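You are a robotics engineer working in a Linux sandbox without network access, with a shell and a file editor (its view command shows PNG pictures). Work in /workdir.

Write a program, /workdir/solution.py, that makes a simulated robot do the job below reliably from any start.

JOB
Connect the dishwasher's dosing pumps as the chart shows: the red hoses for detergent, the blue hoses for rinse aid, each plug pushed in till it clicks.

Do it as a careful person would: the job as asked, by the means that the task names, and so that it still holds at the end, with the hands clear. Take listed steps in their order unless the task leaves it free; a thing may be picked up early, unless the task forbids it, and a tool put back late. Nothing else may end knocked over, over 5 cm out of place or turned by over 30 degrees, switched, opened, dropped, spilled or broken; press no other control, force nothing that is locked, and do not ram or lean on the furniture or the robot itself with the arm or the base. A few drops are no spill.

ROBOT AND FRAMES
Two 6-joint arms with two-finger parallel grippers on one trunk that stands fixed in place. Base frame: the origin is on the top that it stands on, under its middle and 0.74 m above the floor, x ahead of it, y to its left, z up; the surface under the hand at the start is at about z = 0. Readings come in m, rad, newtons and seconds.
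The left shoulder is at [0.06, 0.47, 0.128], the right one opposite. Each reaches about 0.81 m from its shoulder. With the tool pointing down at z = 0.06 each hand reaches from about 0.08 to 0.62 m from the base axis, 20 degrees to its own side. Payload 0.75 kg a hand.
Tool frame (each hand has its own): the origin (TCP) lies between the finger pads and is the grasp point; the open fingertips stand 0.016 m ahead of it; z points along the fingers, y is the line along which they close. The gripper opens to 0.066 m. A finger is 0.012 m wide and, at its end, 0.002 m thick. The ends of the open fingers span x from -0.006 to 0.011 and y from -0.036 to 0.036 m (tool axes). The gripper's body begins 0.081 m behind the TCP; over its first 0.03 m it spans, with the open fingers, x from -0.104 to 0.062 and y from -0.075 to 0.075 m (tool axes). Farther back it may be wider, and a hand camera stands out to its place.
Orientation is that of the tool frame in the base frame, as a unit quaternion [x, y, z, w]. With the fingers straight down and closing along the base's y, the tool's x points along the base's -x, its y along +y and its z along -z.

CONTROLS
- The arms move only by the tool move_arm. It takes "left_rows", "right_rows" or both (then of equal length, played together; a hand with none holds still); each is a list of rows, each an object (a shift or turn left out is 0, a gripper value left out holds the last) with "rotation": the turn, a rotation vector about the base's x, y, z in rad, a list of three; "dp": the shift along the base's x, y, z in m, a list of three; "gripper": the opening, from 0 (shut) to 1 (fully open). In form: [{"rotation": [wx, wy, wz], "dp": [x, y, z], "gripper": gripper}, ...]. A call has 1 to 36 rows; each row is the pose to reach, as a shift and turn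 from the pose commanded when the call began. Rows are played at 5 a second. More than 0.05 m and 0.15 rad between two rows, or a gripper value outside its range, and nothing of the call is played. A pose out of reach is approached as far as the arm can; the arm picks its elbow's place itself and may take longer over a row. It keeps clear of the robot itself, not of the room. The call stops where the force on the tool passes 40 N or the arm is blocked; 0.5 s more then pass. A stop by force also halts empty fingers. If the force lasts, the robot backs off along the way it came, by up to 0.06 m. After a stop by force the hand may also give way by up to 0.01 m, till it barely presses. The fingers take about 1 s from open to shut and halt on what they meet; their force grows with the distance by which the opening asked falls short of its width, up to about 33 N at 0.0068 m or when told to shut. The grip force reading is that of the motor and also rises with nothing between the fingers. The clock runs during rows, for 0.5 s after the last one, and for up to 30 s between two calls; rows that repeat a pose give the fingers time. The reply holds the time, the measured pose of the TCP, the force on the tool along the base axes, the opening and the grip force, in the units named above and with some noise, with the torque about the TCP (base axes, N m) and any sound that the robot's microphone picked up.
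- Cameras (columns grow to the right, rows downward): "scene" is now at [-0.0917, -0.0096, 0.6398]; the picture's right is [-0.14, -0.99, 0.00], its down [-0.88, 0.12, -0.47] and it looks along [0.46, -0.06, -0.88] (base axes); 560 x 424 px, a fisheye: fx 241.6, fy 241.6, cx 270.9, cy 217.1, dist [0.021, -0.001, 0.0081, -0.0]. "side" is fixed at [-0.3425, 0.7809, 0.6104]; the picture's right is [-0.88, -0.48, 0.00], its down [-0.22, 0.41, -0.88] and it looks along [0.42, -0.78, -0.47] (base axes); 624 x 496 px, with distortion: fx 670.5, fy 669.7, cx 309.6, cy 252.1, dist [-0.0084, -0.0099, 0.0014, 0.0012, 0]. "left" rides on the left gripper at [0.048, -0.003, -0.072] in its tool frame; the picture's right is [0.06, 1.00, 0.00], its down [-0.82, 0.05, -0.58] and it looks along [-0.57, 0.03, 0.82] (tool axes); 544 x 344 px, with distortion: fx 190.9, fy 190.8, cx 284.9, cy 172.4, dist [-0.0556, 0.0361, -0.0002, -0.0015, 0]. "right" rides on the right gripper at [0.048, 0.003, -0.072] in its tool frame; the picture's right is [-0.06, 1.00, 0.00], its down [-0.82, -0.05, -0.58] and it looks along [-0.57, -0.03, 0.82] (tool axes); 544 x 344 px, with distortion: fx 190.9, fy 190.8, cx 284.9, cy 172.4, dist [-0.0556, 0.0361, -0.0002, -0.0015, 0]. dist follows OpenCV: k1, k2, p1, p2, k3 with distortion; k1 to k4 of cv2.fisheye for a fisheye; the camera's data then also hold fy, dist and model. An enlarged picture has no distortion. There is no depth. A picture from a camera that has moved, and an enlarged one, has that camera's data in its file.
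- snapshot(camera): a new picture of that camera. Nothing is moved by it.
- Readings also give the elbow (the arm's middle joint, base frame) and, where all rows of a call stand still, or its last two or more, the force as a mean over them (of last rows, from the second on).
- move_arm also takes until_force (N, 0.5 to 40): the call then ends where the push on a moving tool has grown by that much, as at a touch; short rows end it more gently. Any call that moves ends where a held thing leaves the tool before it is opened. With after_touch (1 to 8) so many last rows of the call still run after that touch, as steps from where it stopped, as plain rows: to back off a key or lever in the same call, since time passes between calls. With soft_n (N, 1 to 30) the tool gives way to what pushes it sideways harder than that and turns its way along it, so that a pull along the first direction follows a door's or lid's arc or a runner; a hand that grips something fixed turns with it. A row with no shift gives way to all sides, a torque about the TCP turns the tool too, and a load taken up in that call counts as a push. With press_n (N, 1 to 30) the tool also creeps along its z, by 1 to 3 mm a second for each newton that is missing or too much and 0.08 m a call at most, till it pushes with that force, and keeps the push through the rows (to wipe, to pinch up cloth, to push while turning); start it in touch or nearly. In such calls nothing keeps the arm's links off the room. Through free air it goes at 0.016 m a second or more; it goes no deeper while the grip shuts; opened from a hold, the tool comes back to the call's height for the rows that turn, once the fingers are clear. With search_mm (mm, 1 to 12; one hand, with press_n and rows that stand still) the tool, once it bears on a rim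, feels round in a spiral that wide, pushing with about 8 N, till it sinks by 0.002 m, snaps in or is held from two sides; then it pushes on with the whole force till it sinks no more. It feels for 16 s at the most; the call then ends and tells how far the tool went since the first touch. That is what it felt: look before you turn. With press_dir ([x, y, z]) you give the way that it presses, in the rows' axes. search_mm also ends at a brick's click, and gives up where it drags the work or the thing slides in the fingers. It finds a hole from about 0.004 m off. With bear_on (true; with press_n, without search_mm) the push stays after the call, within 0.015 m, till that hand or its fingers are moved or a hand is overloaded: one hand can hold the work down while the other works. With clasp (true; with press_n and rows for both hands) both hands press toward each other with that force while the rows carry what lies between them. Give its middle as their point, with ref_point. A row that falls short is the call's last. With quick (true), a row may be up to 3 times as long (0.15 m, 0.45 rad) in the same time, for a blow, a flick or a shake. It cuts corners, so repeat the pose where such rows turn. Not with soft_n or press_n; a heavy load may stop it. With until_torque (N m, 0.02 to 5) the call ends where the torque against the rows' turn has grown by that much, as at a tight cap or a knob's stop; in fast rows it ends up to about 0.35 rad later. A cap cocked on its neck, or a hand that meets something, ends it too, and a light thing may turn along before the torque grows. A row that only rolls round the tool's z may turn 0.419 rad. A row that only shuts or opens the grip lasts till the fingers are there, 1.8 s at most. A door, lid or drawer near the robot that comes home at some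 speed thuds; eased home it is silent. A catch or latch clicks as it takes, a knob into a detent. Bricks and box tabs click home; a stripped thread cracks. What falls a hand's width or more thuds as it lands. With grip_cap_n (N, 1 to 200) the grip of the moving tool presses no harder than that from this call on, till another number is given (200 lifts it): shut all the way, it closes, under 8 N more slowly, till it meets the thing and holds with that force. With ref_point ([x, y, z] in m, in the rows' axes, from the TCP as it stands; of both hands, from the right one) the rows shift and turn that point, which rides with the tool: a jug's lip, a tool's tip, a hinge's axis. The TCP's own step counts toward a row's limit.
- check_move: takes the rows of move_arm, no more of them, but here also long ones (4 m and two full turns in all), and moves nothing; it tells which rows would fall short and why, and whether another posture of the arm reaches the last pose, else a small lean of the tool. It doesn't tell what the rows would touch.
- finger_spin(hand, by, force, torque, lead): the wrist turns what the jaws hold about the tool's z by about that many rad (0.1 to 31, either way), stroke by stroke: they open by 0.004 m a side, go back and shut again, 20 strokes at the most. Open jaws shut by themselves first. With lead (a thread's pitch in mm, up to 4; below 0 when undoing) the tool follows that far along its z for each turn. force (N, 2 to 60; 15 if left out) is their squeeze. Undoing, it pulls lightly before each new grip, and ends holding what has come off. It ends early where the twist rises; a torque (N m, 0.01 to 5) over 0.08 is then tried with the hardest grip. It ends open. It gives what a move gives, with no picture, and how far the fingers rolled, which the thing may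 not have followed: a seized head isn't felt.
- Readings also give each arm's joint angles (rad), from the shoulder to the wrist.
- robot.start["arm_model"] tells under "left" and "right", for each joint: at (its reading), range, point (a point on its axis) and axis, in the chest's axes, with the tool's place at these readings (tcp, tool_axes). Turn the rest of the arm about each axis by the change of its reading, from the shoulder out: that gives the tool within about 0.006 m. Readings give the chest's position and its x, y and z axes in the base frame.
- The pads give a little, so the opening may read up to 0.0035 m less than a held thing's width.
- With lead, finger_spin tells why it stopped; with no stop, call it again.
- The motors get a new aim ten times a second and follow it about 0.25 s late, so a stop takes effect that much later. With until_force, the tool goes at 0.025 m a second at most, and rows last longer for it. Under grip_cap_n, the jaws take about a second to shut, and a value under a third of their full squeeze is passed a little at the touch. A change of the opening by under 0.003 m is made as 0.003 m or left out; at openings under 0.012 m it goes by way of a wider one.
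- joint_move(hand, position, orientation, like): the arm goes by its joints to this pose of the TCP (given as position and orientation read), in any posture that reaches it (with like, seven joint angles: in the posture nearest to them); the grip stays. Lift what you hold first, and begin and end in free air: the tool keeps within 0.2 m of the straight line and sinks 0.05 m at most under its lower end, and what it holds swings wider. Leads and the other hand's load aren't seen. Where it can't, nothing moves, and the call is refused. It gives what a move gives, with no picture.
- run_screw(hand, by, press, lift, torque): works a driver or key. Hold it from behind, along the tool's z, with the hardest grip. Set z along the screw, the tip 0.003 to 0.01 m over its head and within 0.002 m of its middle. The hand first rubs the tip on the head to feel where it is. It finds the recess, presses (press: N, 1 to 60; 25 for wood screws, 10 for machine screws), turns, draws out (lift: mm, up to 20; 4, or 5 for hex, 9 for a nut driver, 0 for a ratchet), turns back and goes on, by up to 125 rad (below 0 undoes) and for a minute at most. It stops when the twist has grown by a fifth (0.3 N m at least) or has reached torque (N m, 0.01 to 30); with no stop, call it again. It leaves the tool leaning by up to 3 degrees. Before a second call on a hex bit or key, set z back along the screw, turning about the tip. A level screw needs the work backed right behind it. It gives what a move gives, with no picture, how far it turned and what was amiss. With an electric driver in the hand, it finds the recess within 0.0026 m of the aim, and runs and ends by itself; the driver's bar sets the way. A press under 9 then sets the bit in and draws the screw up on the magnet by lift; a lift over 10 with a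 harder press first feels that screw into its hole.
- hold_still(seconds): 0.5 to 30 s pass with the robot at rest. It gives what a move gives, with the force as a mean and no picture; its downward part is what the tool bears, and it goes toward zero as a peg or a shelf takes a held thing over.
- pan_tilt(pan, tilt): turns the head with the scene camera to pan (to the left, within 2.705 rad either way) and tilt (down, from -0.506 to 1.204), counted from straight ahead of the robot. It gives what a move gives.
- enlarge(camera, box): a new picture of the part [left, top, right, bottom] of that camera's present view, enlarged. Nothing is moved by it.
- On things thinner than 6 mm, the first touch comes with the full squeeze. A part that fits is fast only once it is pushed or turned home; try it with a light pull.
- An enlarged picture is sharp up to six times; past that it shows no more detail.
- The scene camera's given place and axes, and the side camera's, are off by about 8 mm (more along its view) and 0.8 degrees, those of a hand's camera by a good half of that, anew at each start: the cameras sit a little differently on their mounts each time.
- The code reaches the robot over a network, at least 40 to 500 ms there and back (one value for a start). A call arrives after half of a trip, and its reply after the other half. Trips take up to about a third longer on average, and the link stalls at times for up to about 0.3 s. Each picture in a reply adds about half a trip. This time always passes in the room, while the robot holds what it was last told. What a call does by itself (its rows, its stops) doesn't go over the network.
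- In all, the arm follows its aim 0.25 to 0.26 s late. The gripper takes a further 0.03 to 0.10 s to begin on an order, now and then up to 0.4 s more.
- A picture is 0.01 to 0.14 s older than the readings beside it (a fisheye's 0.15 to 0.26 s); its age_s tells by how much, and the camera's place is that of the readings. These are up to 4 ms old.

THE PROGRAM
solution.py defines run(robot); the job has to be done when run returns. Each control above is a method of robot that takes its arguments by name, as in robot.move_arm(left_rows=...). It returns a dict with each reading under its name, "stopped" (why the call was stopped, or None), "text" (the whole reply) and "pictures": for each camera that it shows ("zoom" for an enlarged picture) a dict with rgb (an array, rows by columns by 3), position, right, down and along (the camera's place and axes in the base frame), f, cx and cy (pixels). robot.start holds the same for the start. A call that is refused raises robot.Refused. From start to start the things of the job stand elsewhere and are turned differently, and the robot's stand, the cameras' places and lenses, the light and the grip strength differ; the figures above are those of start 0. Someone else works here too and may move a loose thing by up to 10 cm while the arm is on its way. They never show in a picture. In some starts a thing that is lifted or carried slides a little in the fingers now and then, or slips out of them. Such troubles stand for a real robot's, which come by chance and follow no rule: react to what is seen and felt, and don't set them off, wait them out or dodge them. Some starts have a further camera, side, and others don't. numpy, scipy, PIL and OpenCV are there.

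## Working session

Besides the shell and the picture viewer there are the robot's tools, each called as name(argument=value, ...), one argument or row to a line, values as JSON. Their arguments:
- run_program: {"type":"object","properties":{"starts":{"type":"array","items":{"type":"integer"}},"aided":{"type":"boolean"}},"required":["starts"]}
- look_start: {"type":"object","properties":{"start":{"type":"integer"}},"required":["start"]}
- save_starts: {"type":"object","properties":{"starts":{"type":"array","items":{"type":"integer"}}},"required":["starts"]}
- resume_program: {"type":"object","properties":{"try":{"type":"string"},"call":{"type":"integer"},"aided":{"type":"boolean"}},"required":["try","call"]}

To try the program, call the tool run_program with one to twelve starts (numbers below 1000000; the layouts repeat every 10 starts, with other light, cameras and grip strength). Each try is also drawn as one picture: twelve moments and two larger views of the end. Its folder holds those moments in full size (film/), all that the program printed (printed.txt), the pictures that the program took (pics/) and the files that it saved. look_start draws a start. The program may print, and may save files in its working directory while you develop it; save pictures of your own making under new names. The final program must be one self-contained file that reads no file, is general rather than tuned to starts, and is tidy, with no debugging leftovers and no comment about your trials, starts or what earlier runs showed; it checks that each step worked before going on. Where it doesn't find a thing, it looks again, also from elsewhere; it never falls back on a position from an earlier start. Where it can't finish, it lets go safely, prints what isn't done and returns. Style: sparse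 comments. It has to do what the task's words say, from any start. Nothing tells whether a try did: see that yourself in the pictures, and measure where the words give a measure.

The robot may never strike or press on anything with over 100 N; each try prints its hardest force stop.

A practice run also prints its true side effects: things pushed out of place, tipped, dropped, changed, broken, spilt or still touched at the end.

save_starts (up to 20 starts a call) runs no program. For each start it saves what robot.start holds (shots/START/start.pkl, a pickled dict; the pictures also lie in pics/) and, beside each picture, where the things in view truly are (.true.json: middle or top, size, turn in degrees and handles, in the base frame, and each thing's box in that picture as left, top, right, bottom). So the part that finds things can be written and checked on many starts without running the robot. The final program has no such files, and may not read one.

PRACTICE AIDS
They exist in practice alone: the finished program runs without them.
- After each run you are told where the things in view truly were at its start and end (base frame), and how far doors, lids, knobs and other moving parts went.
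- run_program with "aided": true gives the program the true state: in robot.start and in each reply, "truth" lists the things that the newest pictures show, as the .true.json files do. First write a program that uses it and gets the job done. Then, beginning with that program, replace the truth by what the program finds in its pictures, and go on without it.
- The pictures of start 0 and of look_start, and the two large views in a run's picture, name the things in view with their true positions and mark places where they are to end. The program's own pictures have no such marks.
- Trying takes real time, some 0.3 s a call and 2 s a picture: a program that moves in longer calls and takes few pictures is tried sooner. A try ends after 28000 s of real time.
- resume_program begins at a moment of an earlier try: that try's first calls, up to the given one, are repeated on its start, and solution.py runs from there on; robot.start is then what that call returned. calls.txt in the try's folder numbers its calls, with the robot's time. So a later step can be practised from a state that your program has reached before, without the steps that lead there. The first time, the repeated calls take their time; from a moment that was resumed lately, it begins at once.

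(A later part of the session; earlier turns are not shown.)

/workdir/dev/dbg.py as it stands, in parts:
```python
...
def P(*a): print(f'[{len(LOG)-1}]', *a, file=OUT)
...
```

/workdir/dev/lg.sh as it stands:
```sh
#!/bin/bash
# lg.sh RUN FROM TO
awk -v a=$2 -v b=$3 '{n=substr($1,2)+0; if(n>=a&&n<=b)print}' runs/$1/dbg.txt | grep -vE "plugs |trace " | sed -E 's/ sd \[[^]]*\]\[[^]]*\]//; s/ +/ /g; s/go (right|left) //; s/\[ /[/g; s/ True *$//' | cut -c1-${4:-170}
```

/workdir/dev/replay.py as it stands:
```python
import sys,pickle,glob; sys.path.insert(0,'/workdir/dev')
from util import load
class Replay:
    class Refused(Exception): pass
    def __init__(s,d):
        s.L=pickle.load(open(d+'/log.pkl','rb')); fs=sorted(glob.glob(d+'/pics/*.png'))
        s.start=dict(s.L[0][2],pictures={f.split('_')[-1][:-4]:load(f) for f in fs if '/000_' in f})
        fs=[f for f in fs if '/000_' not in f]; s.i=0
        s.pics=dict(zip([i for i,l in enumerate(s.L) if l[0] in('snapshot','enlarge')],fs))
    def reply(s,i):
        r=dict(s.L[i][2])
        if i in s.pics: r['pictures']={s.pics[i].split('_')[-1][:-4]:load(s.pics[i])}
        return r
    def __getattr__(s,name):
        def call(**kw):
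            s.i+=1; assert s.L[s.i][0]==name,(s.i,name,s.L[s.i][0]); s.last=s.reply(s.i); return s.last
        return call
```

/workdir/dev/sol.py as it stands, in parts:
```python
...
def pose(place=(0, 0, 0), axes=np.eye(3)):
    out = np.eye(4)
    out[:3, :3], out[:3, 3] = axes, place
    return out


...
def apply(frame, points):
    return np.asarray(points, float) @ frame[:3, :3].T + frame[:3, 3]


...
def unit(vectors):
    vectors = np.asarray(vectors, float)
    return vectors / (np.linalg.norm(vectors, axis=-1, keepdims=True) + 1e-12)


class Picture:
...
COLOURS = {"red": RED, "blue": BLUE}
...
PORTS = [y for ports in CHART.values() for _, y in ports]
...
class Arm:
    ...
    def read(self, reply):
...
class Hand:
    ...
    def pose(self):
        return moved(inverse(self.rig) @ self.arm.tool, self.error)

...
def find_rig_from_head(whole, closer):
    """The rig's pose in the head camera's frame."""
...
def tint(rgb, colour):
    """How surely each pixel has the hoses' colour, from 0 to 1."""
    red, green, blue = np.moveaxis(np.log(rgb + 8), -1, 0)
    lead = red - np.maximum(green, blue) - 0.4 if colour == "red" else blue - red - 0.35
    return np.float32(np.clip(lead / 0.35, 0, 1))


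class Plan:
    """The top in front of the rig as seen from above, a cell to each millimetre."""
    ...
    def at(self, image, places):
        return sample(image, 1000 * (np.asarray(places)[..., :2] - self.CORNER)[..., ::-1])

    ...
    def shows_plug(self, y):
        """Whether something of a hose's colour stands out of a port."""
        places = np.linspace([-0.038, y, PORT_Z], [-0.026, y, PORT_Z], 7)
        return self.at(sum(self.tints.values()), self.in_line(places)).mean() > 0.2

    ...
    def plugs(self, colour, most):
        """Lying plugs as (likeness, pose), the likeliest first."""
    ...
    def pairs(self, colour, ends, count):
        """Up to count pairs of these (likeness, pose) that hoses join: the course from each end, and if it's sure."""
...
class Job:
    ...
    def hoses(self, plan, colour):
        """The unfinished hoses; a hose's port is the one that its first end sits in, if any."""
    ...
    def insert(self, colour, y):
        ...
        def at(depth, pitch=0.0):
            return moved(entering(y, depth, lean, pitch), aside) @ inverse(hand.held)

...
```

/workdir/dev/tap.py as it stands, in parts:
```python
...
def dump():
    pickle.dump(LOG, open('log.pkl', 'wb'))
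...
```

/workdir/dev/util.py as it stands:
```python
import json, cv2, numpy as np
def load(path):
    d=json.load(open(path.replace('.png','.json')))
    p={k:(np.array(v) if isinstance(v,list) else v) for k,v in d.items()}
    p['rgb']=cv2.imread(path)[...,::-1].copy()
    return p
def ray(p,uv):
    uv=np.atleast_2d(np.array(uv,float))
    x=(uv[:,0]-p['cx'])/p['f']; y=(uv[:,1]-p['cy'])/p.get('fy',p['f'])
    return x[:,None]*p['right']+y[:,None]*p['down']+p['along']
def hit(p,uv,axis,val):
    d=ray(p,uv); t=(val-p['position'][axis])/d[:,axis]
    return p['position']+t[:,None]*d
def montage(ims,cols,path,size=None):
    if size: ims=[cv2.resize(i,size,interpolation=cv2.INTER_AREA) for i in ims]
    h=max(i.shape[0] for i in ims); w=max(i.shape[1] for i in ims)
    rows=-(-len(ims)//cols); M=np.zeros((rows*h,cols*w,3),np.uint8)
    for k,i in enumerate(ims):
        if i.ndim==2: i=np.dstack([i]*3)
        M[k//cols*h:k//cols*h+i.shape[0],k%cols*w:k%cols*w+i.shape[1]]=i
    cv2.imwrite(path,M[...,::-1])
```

run_program(
  starts=[105,102],
  aided=true,
)

```text
start 105: the program ran to its end; ended at 1411 s after 825 calls; force stops 2, the hardest at 40 N; side effects: none; picture: runs/031_start105/film.png
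truly, at the start (base frame, m): red hose middle [0.128, 0.206, 0.004]; red hose plug middle [0.225, 0.274, 0.007], turned -73.0 degrees; red hose plug middle [0.247, 0.205, 0.007], turned -73.0 degrees; red hose middle [0.143, 0.081, 0.004]; red hose plug middle [0.259, 0.105, 0.007], turned -96.0 degrees; red hose plug middle [0.252, 0.033, 0.007], turned -96.0 degrees; blue hose middle [0.053, -0.204, 0.006]; blue hose plug middle [0.159, -0.24, 0.01], turned 84.0 degrees; blue hose plug middle [0.143, -0.26, 0.01], turned 42.0 degrees; blue hose middle [0.141, -0.073, 0.004]; blue hose plug middle [0.249, -0.016, 0.007], turned -77.0 degrees; blue hose plug middle [0.254, -0.083, 0.007], turned -76.0 degrees
truly, at the end (base frame, m): red hose middle [0.18, 0.284, 0.022]; red hose plug middle [0.29, 0.35, 0.04], turned -89.0 degrees; red hose plug middle [0.29, 0.219, 0.04], turned -90.0 degrees; red hose middle [0.179, 0.109, 0.022]; red hose plug middle [0.29, 0.165, 0.04], turned -90.0 degrees; red hose plug middle [0.29, 0.05, 0.04], turned -91.0 degrees; blue hose middle [0.171, -0.094, 0.028]; blue hose plug middle [0.246, -0.054, 0.007], turned 134.0 degrees; blue hose plug middle [0.29, -0.125, 0.04], turned 91.0 degrees; blue hose middle [0.182, -0.097, 0.025]; blue hose plug middle [0.29, -0.01, 0.04], turned -88.0 degrees; blue hose plug middle [0.29, -0.179, 0.04], turned -90.0 degrees
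Not done: no plug is home in blue OUTLET
|28:0.199+|74:0.33+|118:0.03+|158:0.145+|201:-0.03+|246:-0.199+|287:draw-0.33|298:-0.145+|340:draw-0.33|350:draw-0.33|363:draw-0.33|374:draw-0.33|395:draw-0.33|406:-0.33 NOPICK|414:-0.33 NOPICK|422:draw-0.33|431:-0.33 NOINS|452: HANDPLAN|458:draw-0.33|463: HANDPLAN|468:j.... s-0.33!j.j..|590: HANDPLAN|595:draw-0.33|600: HANDPLAN|606:draw-0.33|611: HANDPLAN|617:draw-0.33|622: HANDPLAN|627:draw-0.33|632: HANDPLAN|638:draw-0.33|643: HANDPLAN|649:draw-0.33|654: HANDPLAN|659:.... s-0.33!...|708: HANDPLAN|714:draw-0.33|719: HANDPLAN|725:draw-0.33|730: HANDPLAN|736:draw-0.33|741: HANDPLAN|747:draw-0.33|752: HANDPLAN|757:draw-0.33|762: HANDPLAN|767:draw-0.33|772: HANDPLAN|778:.... s-0.33!...

start 102: the program ran to its end; ended at 515 s after 420 calls; force stops 0; side effects: none; picture: runs/031_start102/film.png
truly, at the start (base frame, m): red hose middle [-0.013, 0.224, 0.004]; red hose plug middle [0.091, 0.282, 0.007], turned -79.0 degrees; red hose plug middle [0.106, 0.211, 0.007], turned -79.0 degrees; red hose middle [0.041, 0.108, 0.004]; red hose plug middle [0.16, 0.104, 0.007], turned -110.0 degrees; red hose plug middle [0.135, 0.036, 0.007], turned -110.0 degrees; blue hose middle [0.056, -0.276, 0.004]; blue hose plug middle [0.159, -0.218, 0.007], turned -78.0 degrees; blue hose plug middle [0.174, -0.288, 0.007], turned -78.0 degrees; blue hose middle [0.112, -0.107, 0.004]; blue hose plug middle [0.216, -0.049, 0.007], turned -79.0 degrees; blue hose plug middle [0.23, -0.119, 0.007], turned -79.0 degrees
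truly, at the end (base frame, m): red hose middle [0.18, 0.284, 0.022]; red hose plug middle [0.29, 0.35, 0.04], turned -90.0 degrees; red hose plug middle [0.29, 0.219, 0.04], turned -90.0 degrees; red hose middle [0.179, 0.108, 0.022]; red hose plug middle [0.29, 0.165, 0.04], turned -90.0 degrees; red hose plug middle [0.29, 0.05, 0.04], turned -90.0 degrees; blue hose middle [0.184, -0.217, 0.025]; blue hose plug middle [0.29, -0.125, 0.04], turned -90.0 degrees; blue hose plug middle [0.29, -0.31, 0.04], turned -90.0 degrees; blue hose middle [0.183, -0.094, 0.021]; blue hose plug middle [0.29, -0.01, 0.04], turned -90.0 degrees; blue hose plug middle [0.29, -0.179, 0.04], turned -91.0 degrees
All eight plugs are clicked in as the chart shows.
|28:-0.03+|71:-0.199+|113:-0.145+|155:-0.33+|199:0.33+|244:0.199+|285:0.03+|328:0.145+|372:........
```

```bash
cd /workdir; cp dev/sol030.py solution.py; cat dev/m.py; python3 dev/m.py 3 031_start105 p201 p246 p287 p298 p340 p350 p363 p374 p395 p406 p422 p431 p452 p458 p595; dev/lg.sh 031_start105 246 470 | grep -E "TASKS|SPOT|DRAW|PICK|INSERT|stopped" | cut -c1-220
```

```text
import sys,glob; sys.path.insert(0,'dev')
from util import *
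fs=[]; d=None
for a in sys.argv[2:]:
    if '_start' in a: d='runs/'+a; continue
    if '-' in a and a[0].isdigit():
        lo,hi=map(int,a.split('-')); fs+=[f for f in sorted(glob.glob(d+'/ov_*.jpg')) if lo<=int(f[-7:-4])<=hi]
    elif a[0]=='p': fs+=sorted(glob.glob(d+'/plan_*.jpg')) if a=='p' else glob.glob(d+f'/plan_{int(a[1:]):03d}.jpg')
    elif a[0]=='r': fs+=glob.glob(d+f'/pics/{int(a[1:]):03d}_*.png')
    else: fs+=glob.glob(d+f'/ov_{int(a):03d}.jpg')
ims=[]
for f in fs:
    im=cv2.imread(f)[...,::-1]
    if 'plan' in f: im=cv2.resize(im[:400,80:920],None,fx=0.65,fy=0.65,interpolation=cv2.INTER_AREA)
    im=np.ascontiguousarray(im); cv2.putText(im,f.split('start')[1].replace('.jpg',''),(4,14),0,0.5,(255,255,0)); ims.append(im)
montage(ims,int(sys.argv[1]),'pics/a.png')
[246] TASKS [(-3.0, 0.0, 'b', '[-26. -112.]', -0.199, True), (0.23, 0.26, 'b', '[-155. -283.]', -0.145, True), (0.53, 0.13, 'b', '[-139. -262.]', -0.33, True)]
[255] PICK True [-26. -112. 7.4][0. 0. -6.] -0.199
[282] INSERT
[287] TASKS [(0.48, 0.13, 'b', '[-139. -262.]', -0.33, True), (0.3, 0.26, 'b', '[-155. -283.]', -0.145, True)]
[292] SPOT [-100. -242. 0.]
[293] DRAW [-139. -262. 7.4][0. 0. -6.] 0.0043
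[298] TASKS [(0.12, 0.0, 'b', '[-126. -279.]', -0.145, True), (0.39, 0.0, 'b', '[-103. -239.]', -0.33, True)]
[308] PICK True [-126. -279. 7.4][0. 0. -48.] -0.145
[335] INSERT
[340] TASKS [(-3.0, 0.01, 'b', '[-2. -109.]', -0.33, True)]
[345] DRAW [-2. -109. 7.4][0. 0. 48.] 0.0
[350] TASKS [(-3.0, 0.0, 'b', '[1. -112.]', -0.33, True)]
[358] DRAW [1. -112. 7.4][0. 0. 48.] 0.0014
[363] TASKS [(-3.0, 0.0, 'b', '[1. -112.]', -0.33, True)]
[369] DRAW [1. -112. 7.4][0. 0. 48.] 0.0
[374] TASKS [(-3.0, 0.01, 'b', '[-140. -160.]', -0.33, False)]
[380] SPOT [-60. -250. 0.]
[381] DRAW [-140. -160. 7.4][0. 0. -12.] 0.0052
[395] TASKS [(-3.0, 0.09, 'b', '[-10. -152.]', -0.33, True)]
[400] SPOT [-60. -252. 0.]
[401] DRAW [-10. -152. 7.4][0. 0. 36.] 0.0032
[406] TASKS [(-3.0, 0.0, 'b', '[-57. -109.]', -0.33, True)]
[411] PICK False [-57. -109. 7.4][0. 0. 42.] -0.33
[414] TASKS [(-3.0, 0.0, 'b', '[-57. -109.]', -0.33, True)]
[419] PICK False [-57. -109. 7.4][0. 0. 42.] -0.33
[422] TASKS [(-3.0, 0.0, 'b', '[-57. -109.]', -0.33, True)]
[428] [-150.2 -197.6 15.6] miss [0.4 -4.7 -0.9] F [2.3 2.3 -3. ] False stopped in row 2 (right hand): the force on the tool passed its limit at 40 N (the readings are fro
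[428] DRAW [-57. -109. 7.4][0. 0. 42.] 0.0293
[431] TASKS [(-3.0, 0.0, 'b', '[-57. -109.]', -0.33, True)]
[442] PICK True [-57. -109. 7.4][0. 0. 42.] -0.33
[445] INSERT False
[452] TASKS []
[458] TASKS [(-3.0, 0.1, 'b', '[13. -61.]', -0.33, False)]
[458] DRAW [13. -61. 7.4][-0. -0. -162.] 0.0
[463] TASKS []
[468] TASKS []
```

View /workdir/pics/a.png

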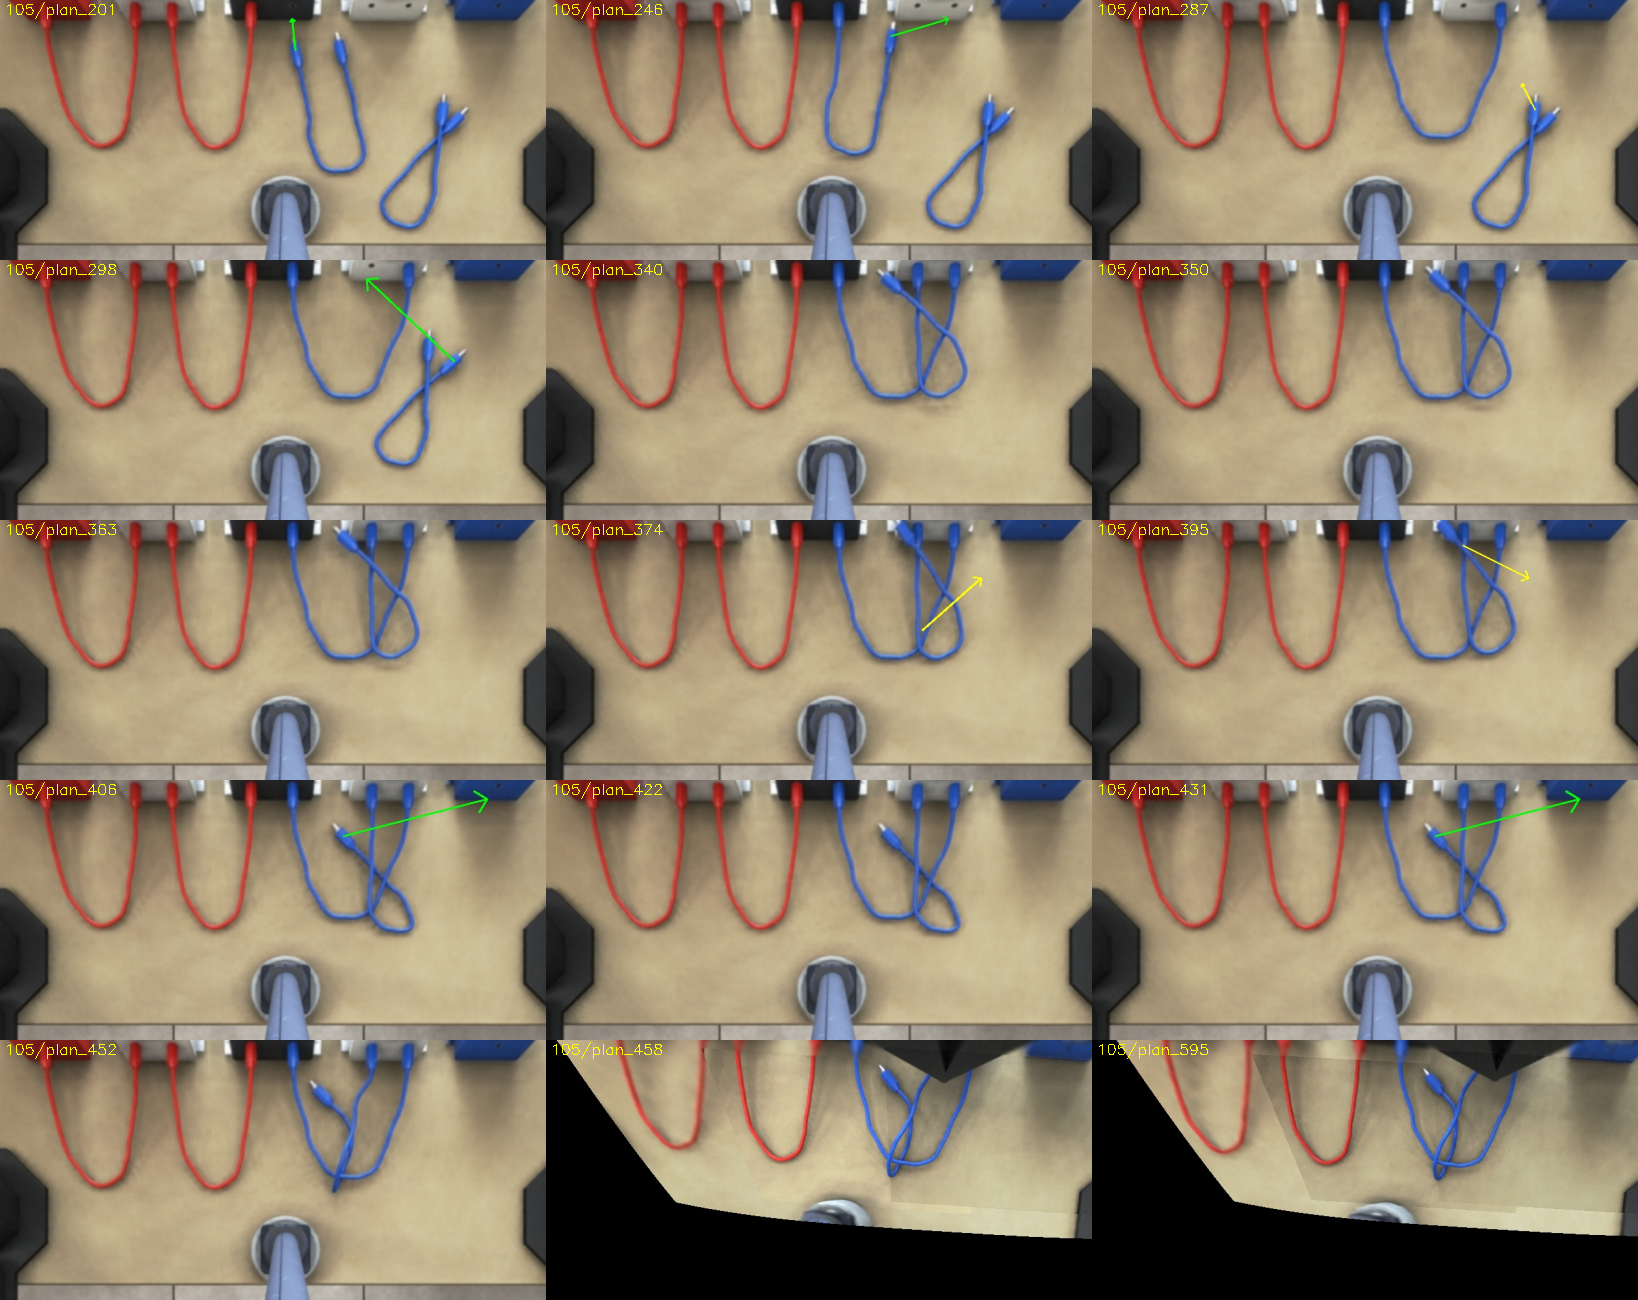

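```bash
cd /workdir; for d in runs/02[6-9]_start*5; do echo $d $(tail -1 $d/printed.txt | cut -c1-400); done; for s in 65 75 85 95; do echo == $s; grep -E "TASKS \[\(.*'b'|SPOT|DRAW|PICK" runs/029_start$s/dbg.txt | sed -E 's/ +/ /g' | cut -c1-150 | tail -14; done
```

```text
runs/026_start55 |28:0.199D|47:0.33D|64:0.33+|106:0.199+|144:0.03D|166:0.145+|207:0.03+|250:-0.03D|269:-0.199+|310:-0.03+|351:draw-0.145|363:-0.145D|383:-0.145+|427:-0.33+|471:........
runs/028_start65 305:-0.03+|352:-0.145D|374:-0.145+|417:draw-0.33|429:-0.33D|454:-0.33 NOPICK|462:draw-0.33|475:draw-0.33 s-0.145!.|508:draw-0.145 s-0.199!|525:draw-0.199|538:draw-0.199|550:draw-0.145|561:draw-0.199|574:draw-0.199|588:draw-0.199|601:draw-0.199|614:draw-0.199|626:draw-0.145|638:draw-0.145|649:draw-0.199|661:draw-0.199|675:draw-0.199|688:draw-0.199|701:draw-0.145|715:draw-0.199|730:draw-0.199|745:dr
runs/029_start65 |28:0.199D|45:0.33+|84:0.199+|127:0.03+|169:0.145D|191:draw0.145|205:0.145+|250:-0.03D|270:-0.199D|290:-0.199+|336:-0.03+|379:-0.33D|399:-0.145D|416:-0.33+|456:-0.145+|498:.....jjj...
runs/029_start75 |28:0.33D|46:0.199+|85:0.33+|129:0.03+|173:0.145D|192:0.145+|238:-0.03D|260:-0.199D|279:-0.199 NOINS|296:-0.03+|341:-0.199+|383:draw-0.33|394:-0.33D|411:-0.145D|428:-0.33+|468:draw-0.145|479:draw-0.145|489:-0.145+|529:........
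runs/029_start85 |28:0.199+|72:0.33D|95:0.33+|138:0.03+|181:0.145D|200:0.145+|240:-0.03+|279:-0.199D|297:-0.199+|338:draw-0.33|350:-0.145D|367:-0.33D|388:-0.145+|430:-0.33+|469:.....j...
runs/029_start95 |28:0.33+|74:0.199D|92:0.199+|139:0.03D|160:0.145D|180:0.145+|221:0.03+|267:-0.03+|310:-0.199D|330:-0.199+|372:-0.33D|392:-0.145+|431:-0.33+|477:........
== 65
[270] TASKS [(0.23, 0.0, 'b', '[ -43. -104.]', -0.199, True), (0.22, 0.0, 'b', '[-48. -37.]', -0.03, True), (0.21, 0.22, 'b', '[-154. -284.]', -0.145,
[281] PICK True [ -43. -104. 7.4][ 0. 0. 12.] -0.199
[290] TASKS [(0.05, 0.0, 'b', '[ -32. -183.]', -0.199, True), (0.0, 0.0, 'b', '[-55. -47.]', -0.03, True), (0.52, 0.12, 'b', '[-139. -261.]', -0.33, T
[300] PICK True [ -32. -183. 7.4][0. 0. 0.] -0.199
[336] TASKS [(-3.0, 0.0, 'b', '[-54. -50.]', -0.03, True), (0.22, 0.22, 'b', '[-154. -284.]', -0.145, True), (0.48, 0.12, 'b', '[-139. -261.]', -0.33,
[347] PICK True [-54. -50. 7.4][ 0. 0. 30.] -0.03
[379] TASKS [(0.48, 0.12, 'b', '[-139. -261.]', -0.33, True), (0.28, 0.22, 'b', '[-154. -284.]', -0.145, True)]
[389] PICK True [-139. -261. 7.4][ 0. 0. -6.] -0.33
[399] TASKS [(0.17, 0.0, 'b', '[ -90. -249.]', -0.145, True), (0.34, 0.0, 'b', '[ -81. -294.]', -0.33, True)]
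[407] PICK True [ -90. -249. 7.4][0. 0. 0.] -0.145
[416] TASKS [(0.01, 0.0, 'b', '[ -76. -306.]', -0.33, True), (0.05, 0.0, 'b', '[ -50. -166.]', -0.145, True)]
[424] PICK True [ -76. -306. 7.4][ 0. 0. -30.] -0.33
[456] TASKS [(-3.0, 0.0, 'b', '[ -75. -120.]', -0.145, True)]
[465] PICK True [ -75. -120. 7.4][ 0. 0. 48.] -0.145
== 75
[394] TASKS [(0.12, 0.0, 'b', '[-103. -243.]', -0.33, True), (0.14, 0.0, 'b', '[-123. -280.]', -0.145, True)]
[402] PICK True [-103. -243. 7.4][0. 0. 0.] -0.33
[411] TASKS [(0.23, 0.0, 'b', '[ -74. -266.]', -0.145, True), (0.3, 0.0, 'b', '[ -80. -299.]', -0.33, True)]
[419] PICK True [ -74. -266. 7.4][ 0. 0. -18.] -0.145
[428] TASKS [(0.11, 0.0, 'b', '[ -45. -212.]', -0.145, True), (0.18, 0.0, 'b', '[ -76. -308.]', -0.33, True)]
[438] PICK True [ -76. -308. 7.4][ 0. 0. -24.] -0.33
[468] TASKS [(-3.0, 0.06, 'b', '[ -48. -204.]', -0.145, True)]
[473] SPOT [ -60. -254. 0.]
[474] DRAW [ -48. -204. 7.4][ 0. 0. 24.] 0.005
[479] TASKS [(-3.0, 0.01, 'b', '[ -46. -224.]', -0.145, True)]
[483] SPOT [ -60. -264. 0.]
[484] DRAW [ -46. -224. 7.4][ 0. 0. 24.] 0.005
[489] TASKS [(-3.0, 0.0, 'b', '[ -35. -246.]', -0.145, True)]
[498] PICK True [ -35. -246. 7.4][ 0. 0. 12.] -0.145
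== 85
[288] PICK True [ -28. -111. 7.4][ 0. 0. -6.] -0.199
[297] TASKS [(-3.0, 0.0, 'b', '[ -21. -125.]', -0.199, True), (0.3, 0.24, 'b', '[-153. -284.]', -0.145, True), (0.58, 0.13, 'b', '[-139. -261.]', -0.3
[307] PICK True [ -21. -125. 7.4][ 0. 0. -12.] -0.199
[338] TASKS [(0.47, 0.13, 'b', '[-139. -261.]', -0.33, True), (0.27, 0.24, 'b', '[-153. -284.]', -0.145, True)]
[344] SPOT [-100. -241. 0.]
[345] DRAW [-139. -261. 7.4][ 0. 0. -6.] 0.0044
[350] TASKS [(0.11, 0.0, 'b', '[-121. -276.]', -0.145, True), (0.28, 0.0, 'b', '[-101. -239.]', -0.33, True)]
[358] PICK True [-121. -276. 7.4][ 0. 0. -42.] -0.145
[367] TASKS [(0.57, 0.0, 'b', '[ -54. -109.]', -0.33, True), (0.62, 0.01, 'b', '[ -43. -140.]', -0.145, True)]
[379] PICK True [ -54. -109. 7.4][ 0. 0. 42.] -0.33
[388] TASKS [(0.11, 0.0, 'b', '[ -61. -137.]', -0.145, True), (0.11, 0.0, 'b', '[ -31. -294.]', -0.33, True)]
[397] PICK True [ -61. -137. 7.4][ 0. 0. 30.] -0.145
[430] TASKS [(-3.0, 0.0, 'b', '[ -44. -283.]', -0.33, True)]
[440] PICK True [ -44. -283. 7.4][ 0. 0. -30.] -0.33
== 95
[221] TASKS [(-3.0, 0.0, 'r', '[-42. 20.]', 0.03, True), (0.24, 0.0, 'b', '[-48. -35.]', -0.03, True), (0.24, 0.0, 'b', '[ -43. -104.]', -0.199, True)
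[234] PICK True [-42. 20. 7.4][ 0. 0. -24.] 0.03
[267] TASKS [(0.22, 0.0, 'b', '[-49. -36.]', -0.03, True), (0.23, 0.0, 'b', '[ -43. -104.]', -0.199, True), (0.3, 0.12, 'b', '[-139. -261.]', -0.33, T
[277] PICK True [-49. -36. 7.4][ 0. 0. 12.] -0.03
[310] TASKS [(-3.0, 0.0, 'b', '[ -27. -111.]', -0.199, True), (0.33, 0.12, 'b', '[-139. -261.]', -0.33, True), (0.23, 0.26, 'b', '[-155. -282.]', -0.1
[321] PICK True [ -27. -111. 7.4][ 0. 0. -6.] -0.199
[330] TASKS [(-3.0, 0.0, 'b', '[ -21. -140.]', -0.199, True), (0.43, 0.12, 'b', '[-139. -261.]', -0.33, True), (0.39, 0.26, 'b', '[-155. -282.]', -0.1
[340] PICK True [ -21. -140. 7.4][ 0. 0. -18.] -0.199
[372] TASKS [(0.27, 0.12, 'b', '[-139. -261.]', -0.33, True), (0.29, 0.26, 'b', '[-155. -282.]', -0.145, True)]
[382] PICK True [-139. -261. 7.4][ 0. 0. -6.] -0.33
[392] TASKS [(0.26, 0.0, 'b', '[ -84. -264.]', -0.145, True), (0.39, 0.0, 'b', '[ -83. -314.]', -0.33, True)]
[400] PICK True [ -84. -264. 7.4][ 0. 0. -6.] -0.145
[431] TASKS [(-3.0, 0.0, 'b', '[ -85. -315.]', -0.33, True)]
[441] PICK True [ -85. -315. 7.4][ 0. 0. -48.] -0.33
```

```bash
cd /workdir; ls -d runs/0[23]*_start*5; cat dev/util.py | head -40; python3 - <<'E'
import cv2,numpy as np,glob
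ims=[]
for d in ['026_start55','028_start65','029_start75','029_start85','029_start95','031_start105']:
    f=sorted(glob.glob(f'runs/{d}/plan_*.jpg'))[0]; im=cv2.imread(f)
    y,x=int(500-(470-165)),int(1000-(500-265))
    ims.append(cv2.resize((255*(im[y-50:y+50,x-50:x+50]/255)**0.7).astype('u1'),None,fx=4,fy=4,interpolation=cv2.INTER_CUBIC))
cv2.imwrite('pics/a.png',np.vstack([np.hstack(ims[:3]),np.hstack(ims[3:])]))
E
```

```text
runs/020_start5
runs/023_start5
runs/024_start5
runs/025_start45
runs/026_start55
runs/028_start65
runs/029_start65
runs/029_start75
runs/029_start85
runs/029_start95
runs/030_start105
runs/031_start105
import json, cv2, numpy as np
def load(path):
    d=json.load(open(path.replace('.png','.json')))
    p={k:(np.array(v) if isinstance(v,list) else v) for k,v in d.items()}
    p['rgb']=cv2.imread(path)[...,::-1].copy()
    return p
def ray(p,uv):
    uv=np.atleast_2d(np.array(uv,float))
    x=(uv[:,0]-p['cx'])/p['f']; y=(uv[:,1]-p['cy'])/p.get('fy',p['f'])
    return x[:,None]*p['right']+y[:,None]*p['down']+p['along']
def hit(p,uv,axis,val):
    d=ray(p,uv); t=(val-p['position'][axis])/d[:,axis]
    return p['position']+t[:,None]*d
def montage(ims,cols,path,size=None):
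    if size: ims=[cv2.resize(i,size,interpolation=cv2.INTER_AREA) for i in ims]
    h=max(i.shape[0] for i in ims); w=max(i.shape[1] for i in ims)
    rows=-(-len(ims)//cols); M=np.zeros((rows*h,cols*w,3),np.uint8)
    for k,i in enumerate(ims):
        if i.ndim==2: i=np.dstack([i]*3)
        M[k//cols*h:k//cols*h+i.shape[0],k%cols*w:k%cols*w+i.shape[1]]=i
    cv2.imwrite(path,M[...,::-1])
```

View /workdir/pics/a.png

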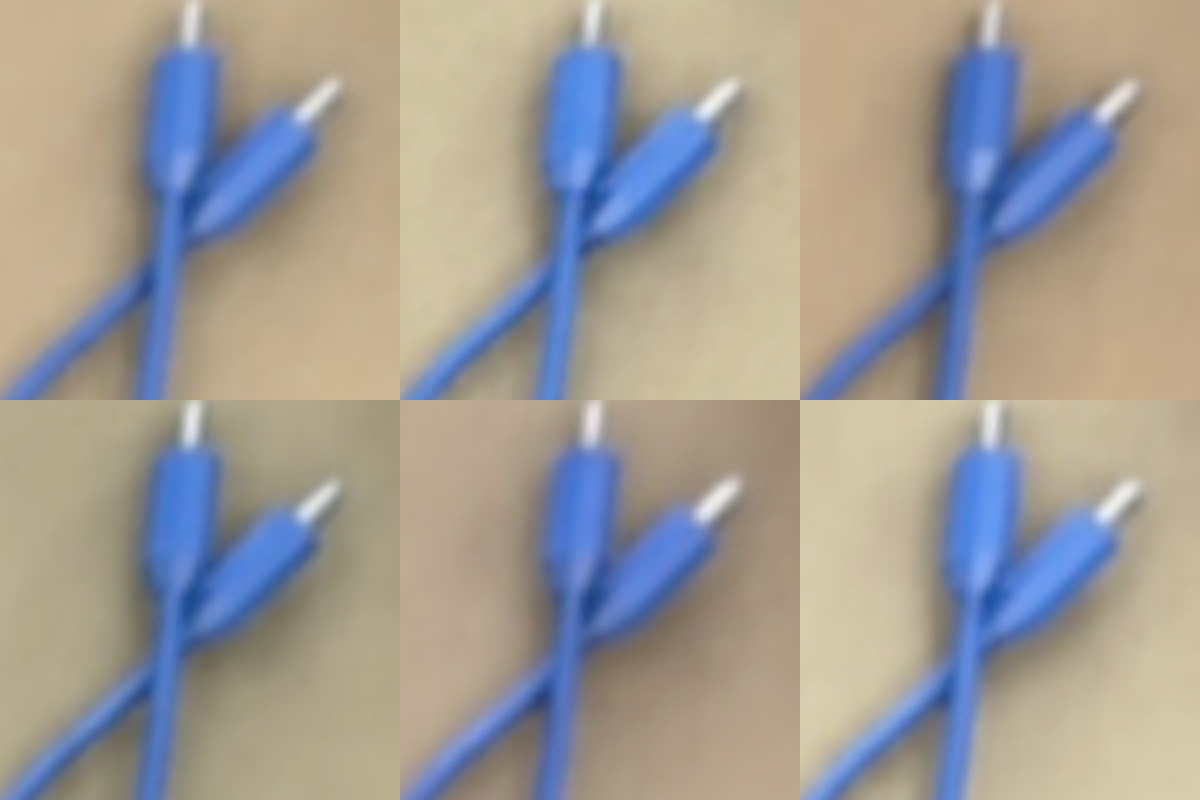

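```bash
cd /workdir; cat > dev/x1.py <<'E'
import sys,glob,re; sys.path.insert(0,'dev')
from sol import *
def plan_of(f):
    p=Plan.__new__(Plan); p.rgb=np.float32(cv2.imread(f)[::-1,::-1,::-1]); p.view=pose([0.39,0.03,-0.64])
    p.tints={c:tint(p.rgb,c) for c in COLOURS}; return p
def rough(p,place,way,r):
    u,v=np.mgrid[-r:r+1,-r:r+1].reshape(2,-1)/1000; k=u**2+v**2<=(r/1000)**2+1e-9
    pts=place+np.column_stack([u,v])[k]; g=np.log(p.rgb.max(2)+20); t=sum(p.tints.values())
    w=p.at(t,pts+way*.001)*p.at(t,pts-way*.001)
    return (w*(p.at(g,pts+way*.001)-p.at(g,pts-way*.001))**2).sum()/w.sum()
def strand(plug,course):
    return np.vstack([apply(plug,np.outer(np.arange(0.011,-0.02,-0.005),X))[:,:2],course[:len(course)//2-4]])
def cross(a,b):
    d=np.linalg.norm(a[1:-1,None]-b[1:-1],axis=2); i,j=np.unravel_index(d.argmin(),d.shape)
    return d.min(),(a[i+1]+b[j+1])/2,unit(a[i+2]-a[i]),unit(b[j+2]-b[j])
if __name__=='__main__':
  for d in sorted(glob.glob('runs/0[23]*_start*5')):
    fs=sorted(glob.glob(d+'/plan_*.jpg'))
    if not fs: continue
    p=plan_of(fs[0]); ends=p.plugs('blue',7)
    for (i,j),(a,b,sure) in p.pairs('blue',ends,2).items():
        if ends[i][1][1,3]<ends[j][1][1,3]: i,j,a,b=j,i,b,a
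        dist,pl,u,v=cross(strand(ends[i][1],a),strand(ends[j][1],b))
        if dist<0.02: print(d,np.round([dist*1000,*pl*1000],1),[round(float(np.log(rough(p,pl,v,r)/rough(p,pl,u,r))),2) for r in (3,4,5,6,8)])
E
python3 dev/x1.py
```

```text
runs/020_start5 [   0.8 -177.8 -257.3] [3.16, 2.75, 2.48, 2.16, 1.54]
runs/023_start5 [   0.8 -177.8 -257.3] [2.6, 2.52, 2.46, 2.36, 1.82]
runs/024_start5 [   0.8 -177.8 -257.3] [2.98, 2.62, 2.48, 2.22, 1.61]
runs/025_start45 [   0.7 -178.4 -257. ] [2.52, 2.11, 1.75, 1.5, 1.18]
runs/026_start55 [   0.7 -177.4 -258. ] [2.76, 2.67, 2.34, 1.92, 1.3]
runs/028_start65 [   2.1 -177.3 -257.8] [3.75, 2.82, 2.1, 1.63, 1.04]
runs/029_start65 [   0.8 -177.8 -257.3] [3.38, 2.8, 2.21, 1.76, 1.17]
runs/029_start75 [   0.7 -178.4 -257. ] [2.62, 2.36, 2.13, 1.98, 1.58]
runs/029_start85 [   1.9 -181.8 -256.6] [2.8, 2.59, 2.46, 2.33, 1.77]
runs/029_start95 [ 2.000e-01 -1.778e+02 -2.568e+02] [1.76, 1.76, 1.77, 1.64, 1.23]
runs/031_start105 [ 2.000e-01 -1.778e+02 -2.578e+02] [2.18, 1.78, 1.52, 1.27, 0.89]
```

```bash
cd /workdir; cat > dev/x2.py <<'E'
import sys,glob,re,pickle; sys.path.insert(0,'dev')
from replay import *
from sol import *
cv2.setNumThreads(1)
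runs=sorted(glob.glob('runs/02[789]_*')+glob.glob('runs/031_start105'))[int(sys.argv[1])::2]
for d in runs:
    R=Replay(d); ks=sorted(R.pics); P=lambda i:Picture(load(R.pics[i]))
    view=find_rig_from_head(P(ks[0]),[P(ks[1]),P(ks[2])]).view; out=[]
    for f in sorted(glob.glob(d+'/plan_*.jpg'))[:40]:
        n=int(f[-7:-4])
        if not(n in R.pics and n-1 in R.pics and R.L[n][1].get('camera')=='scene'): continue
        p=Plan([P(n-1),P(n)],view); j=Job.__new__(Job); j.filled={y for y in PORTS if p.shows_plug(y)}
        if len([y for y in j.filled if y<0])==0 and out: continue
        hs=j.hoses(p,'blue')
        if hs: out.append(dict(run=d[5:],n=n,rgb=p.rgb.astype('u1'),view=view,filled=j.filled,hoses=[tuple(h) for h in hs]))
    pickle.dump(out,open(f'dev/x_{d[5:]}.pkl','wb'))
E
export OMP_NUM_THREADS=1 OPENBLAS_NUM_THREADS=1; time (python3 dev/x2.py 0 & python3 dev/x2.py 1; wait); ls dev/x_*.pkl | wc -l
```

```text
Still running in the background as job /tmp/bash_jobs.1000/cc027d4e8c7e (pid 8951).
```

```bash
cd /workdir; cat > dev/x3.py <<'E'
import sys,glob,pickle; sys.path.insert(0,'dev')
from sol import *
from util import montage
def mk(d):
    p=Plan.__new__(Plan); p.rgb=np.float32(d['rgb']); p.view=d['view']; p.tints={c:tint(p.rgb,c) for c in COLOURS}; return p
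def cuts(p,course,sig=2.0):
    g=np.log(p.rgb.max(2)+20); t=cv2.erode(np.maximum(*p.tints.values()),np.ones((3,3)))
    gx,gy=np.gradient(g)
    T=[p.at(cv2.GaussianBlur(t*a*b,(0,0),sig),course) for a,b in((gx,gx),(gx,gy),(gy,gy))]
    w=unit(np.gradient(course,axis=0))
    along=T[0]*w[:,0]**2+2*T[1]*w[:,0]*w[:,1]+T[2]*w[:,1]**2
    wide=p.at(cv2.GaussianBlur(np.maximum(*p.tints.values()),(0,0),4),course)
    return along/(T[0]+T[2]+1e-5),wide
D=[d for f in sorted(glob.glob('dev/x_*.pkl')) for d in pickle.load(open(f,'rb'))]
if __name__=='__main__':
    ims=[]
    for d in D:
        p=mk(d); im=cv2.resize((255*(p.rgb/255)**0.7).astype('u1'),None,fx=1.5,fy=1.5); flag=False
        for colour,ends,courses,port,sure in d['hoses']:
            for k,(e,c) in enumerate(zip(ends,courses)):
                if k==0 and port is not None: continue
                r,w=cuts(p,c); 
                for i in range(1,len(c)//2):
                    if r[i]>0.3:
                        flag=True; u=((c[i]-Plan.CORNER)[::-1]*1500).astype(int); cv2.circle(im,tuple(map(int,u)),9,(255,255,0) if k else (0,255,0),1)
        if flag:
            im=np.ascontiguousarray(im[::-1,::-1][0:480,700:1300]); cv2.putText(im,f"{d['run']} {d['n']}",(4,470),0,0.6,(255,255,0)); ims.append(im)
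    print(len(D),len(ims)); pickle.dump(ims,open('dev/x3.pkl','wb')); montage(ims[:16],4,'pics/a.png',(450,360))
E
python3 dev/x3.py
```

```text
239 61
```

View /workdir/pics/a.png

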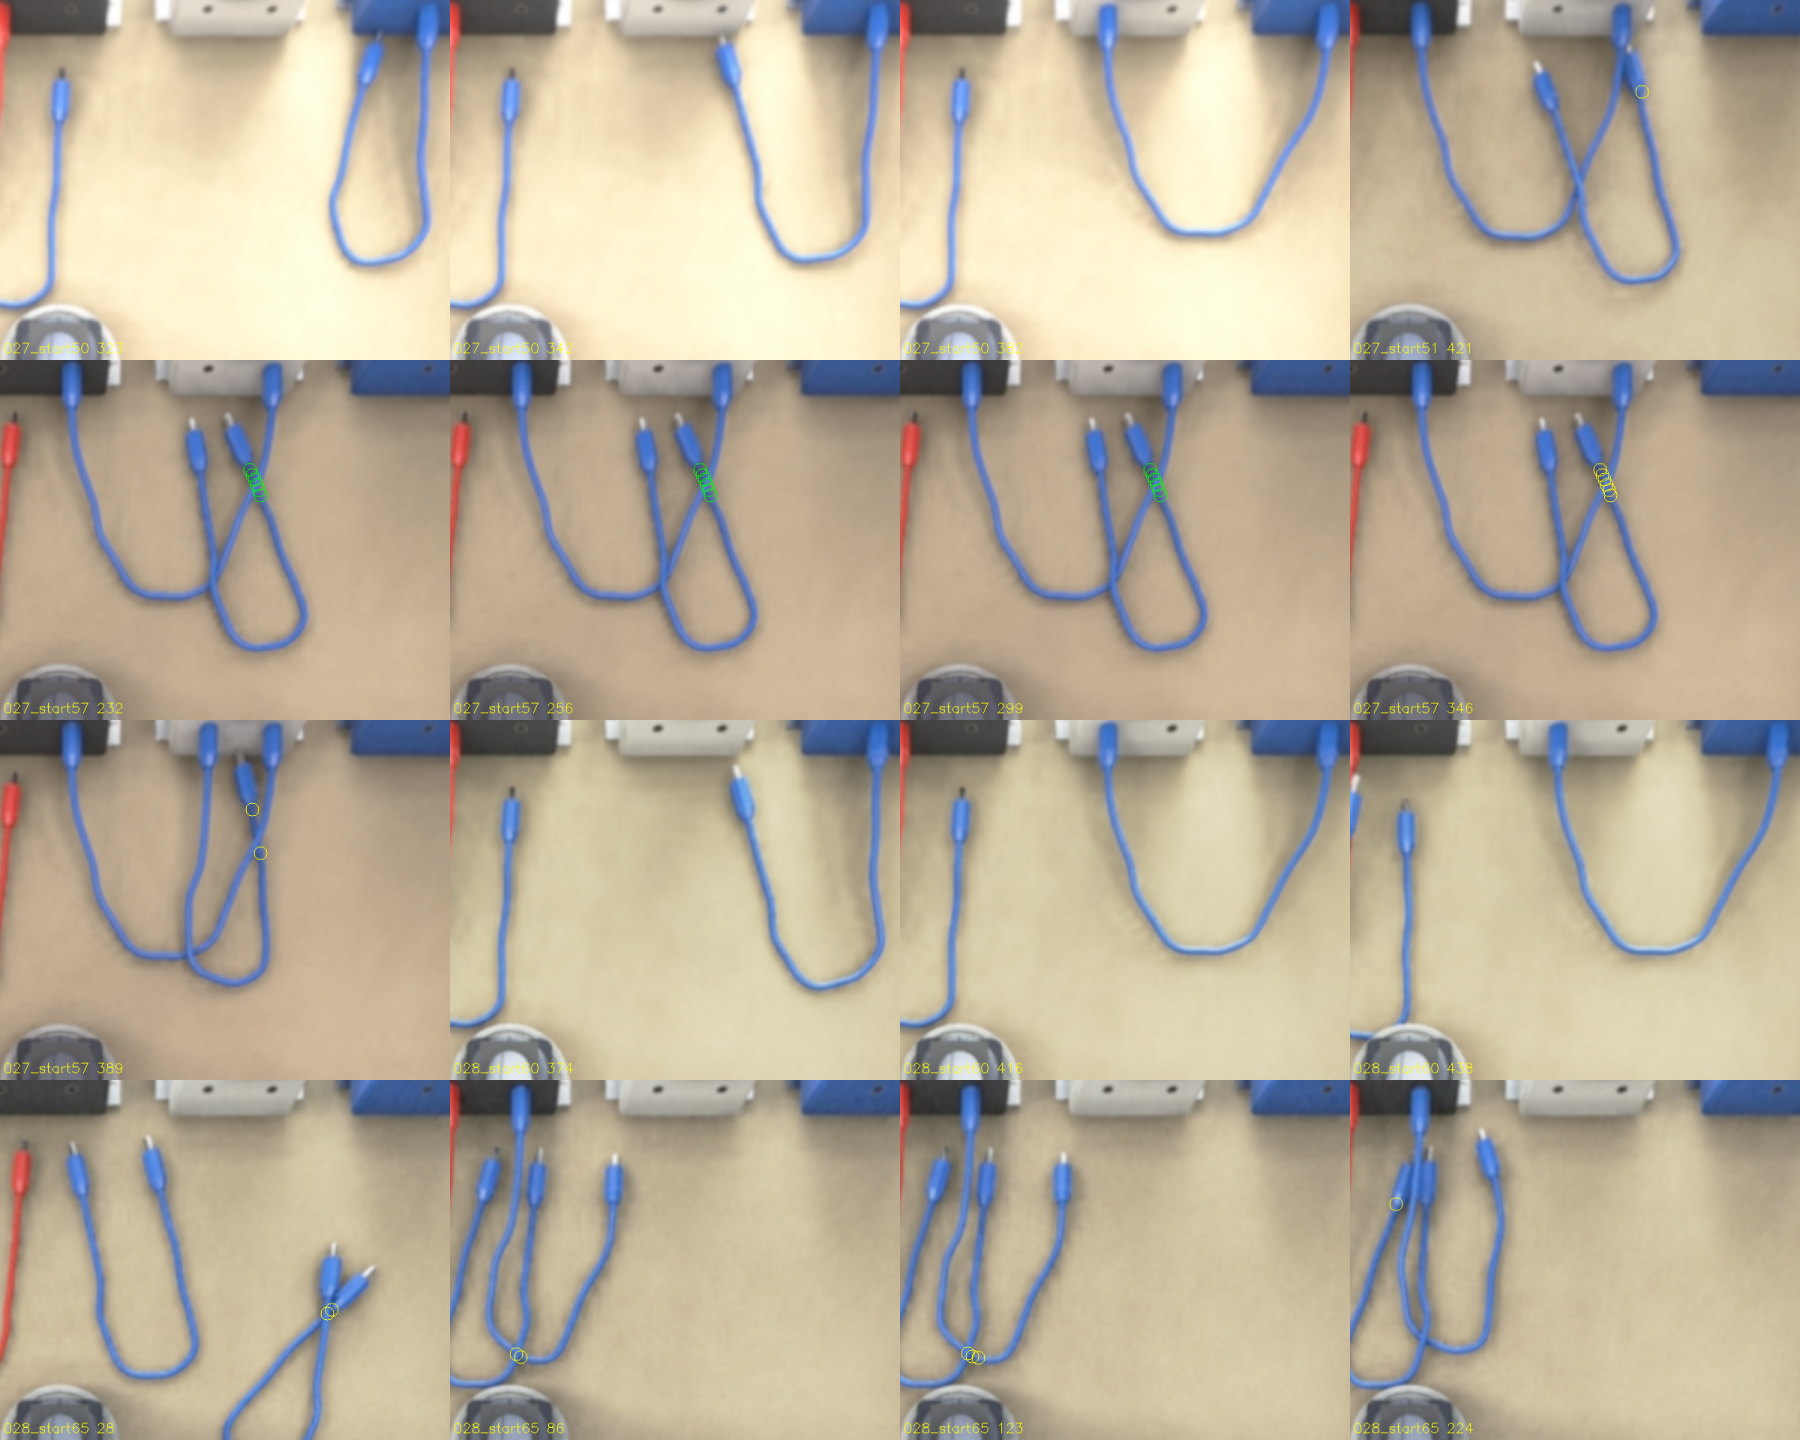

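```bash
cd /workdir; cat > dev/x4.py <<'E'
import re
from x3 import *
ims=[]
for d in D:
    p=mk(d); T=open(f"runs/{d['run']}/dbg.txt").read()
    seg=T[T.index(f"[{d['n']}] TASKS"):]; seg=seg[:seg.index('TASKS',20)] if 'TASKS' in seg[20:] else seg
    m=re.search(r'(PICK \w+|DRAW) \[\s*(\S+)\s+(\S+)',seg); out=[]
    act=(m[1]+(' INS'+re.search(r'INSERT (\w)',seg)[1] if 'INSERT' in seg else '')) if m else ''
    drop=bool(re.search(rf"\|{d['n']}:[-0-9.~]+D",open(f"runs/{d['run']}/printed.txt").read()))
    for colour,ends,courses,port,sure in d['hoses']:
        for k,(e,c) in enumerate(zip(ends,courses)):
            if k==0 and port is not None: continue
            r,w=cuts(p,c); n=len(c)//2
            r=r[:n];w=w[:n]; sc=r*(w>0.72); i=sc[1:].argmax()+1
            me=m and np.linalg.norm(e[:2,3]*1000-[float(m[2]),float(m[3])])<12
            if r[1:].max()>0.3: j=r[1:].argmax()+1; out.append(f"{e[:2,3]*1000} i{j} r{r[j]:.2f} w{w[j]:.2f} n{(r[1:]>0.3).sum()}"+(f' <= {act}{" D" if drop else ""}' if me else ''))
    if out: print(d['run'],d['n'],' | '.join(out))
E
cd dev; cd ..; PYTHONPATH=dev python3 -c "
import numpy as np; np.set_printoptions(precision=0,suppress=True); exec(open('dev/x4.py').read())" | cut -c1-170
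```

```text
Traceback (most recent call last):
  File "<string>", line 2, in <module>
    import numpy as np; np.set_printoptions(precision=0,suppress=True); exec(open('dev/x4.py').read())
                                                                        ~~~~^^^^^^^^^^^^^^^^^^^^^^^^^^
  File "<string>", line 2, in <module>
    import numpy as np; np.set_printoptions(precision=0,suppress=True); exec(open('dev/x4.py').read())
    ^^^^^^^^^^^^^^^^
  File "/workdir/dev/x3.py", line 2, in <module>
    from sol import *
  File "/workdir/dev/sol.py", line 10, in <module>
    import cv2
ModuleNotFoundError: No module named 'cv2'
```

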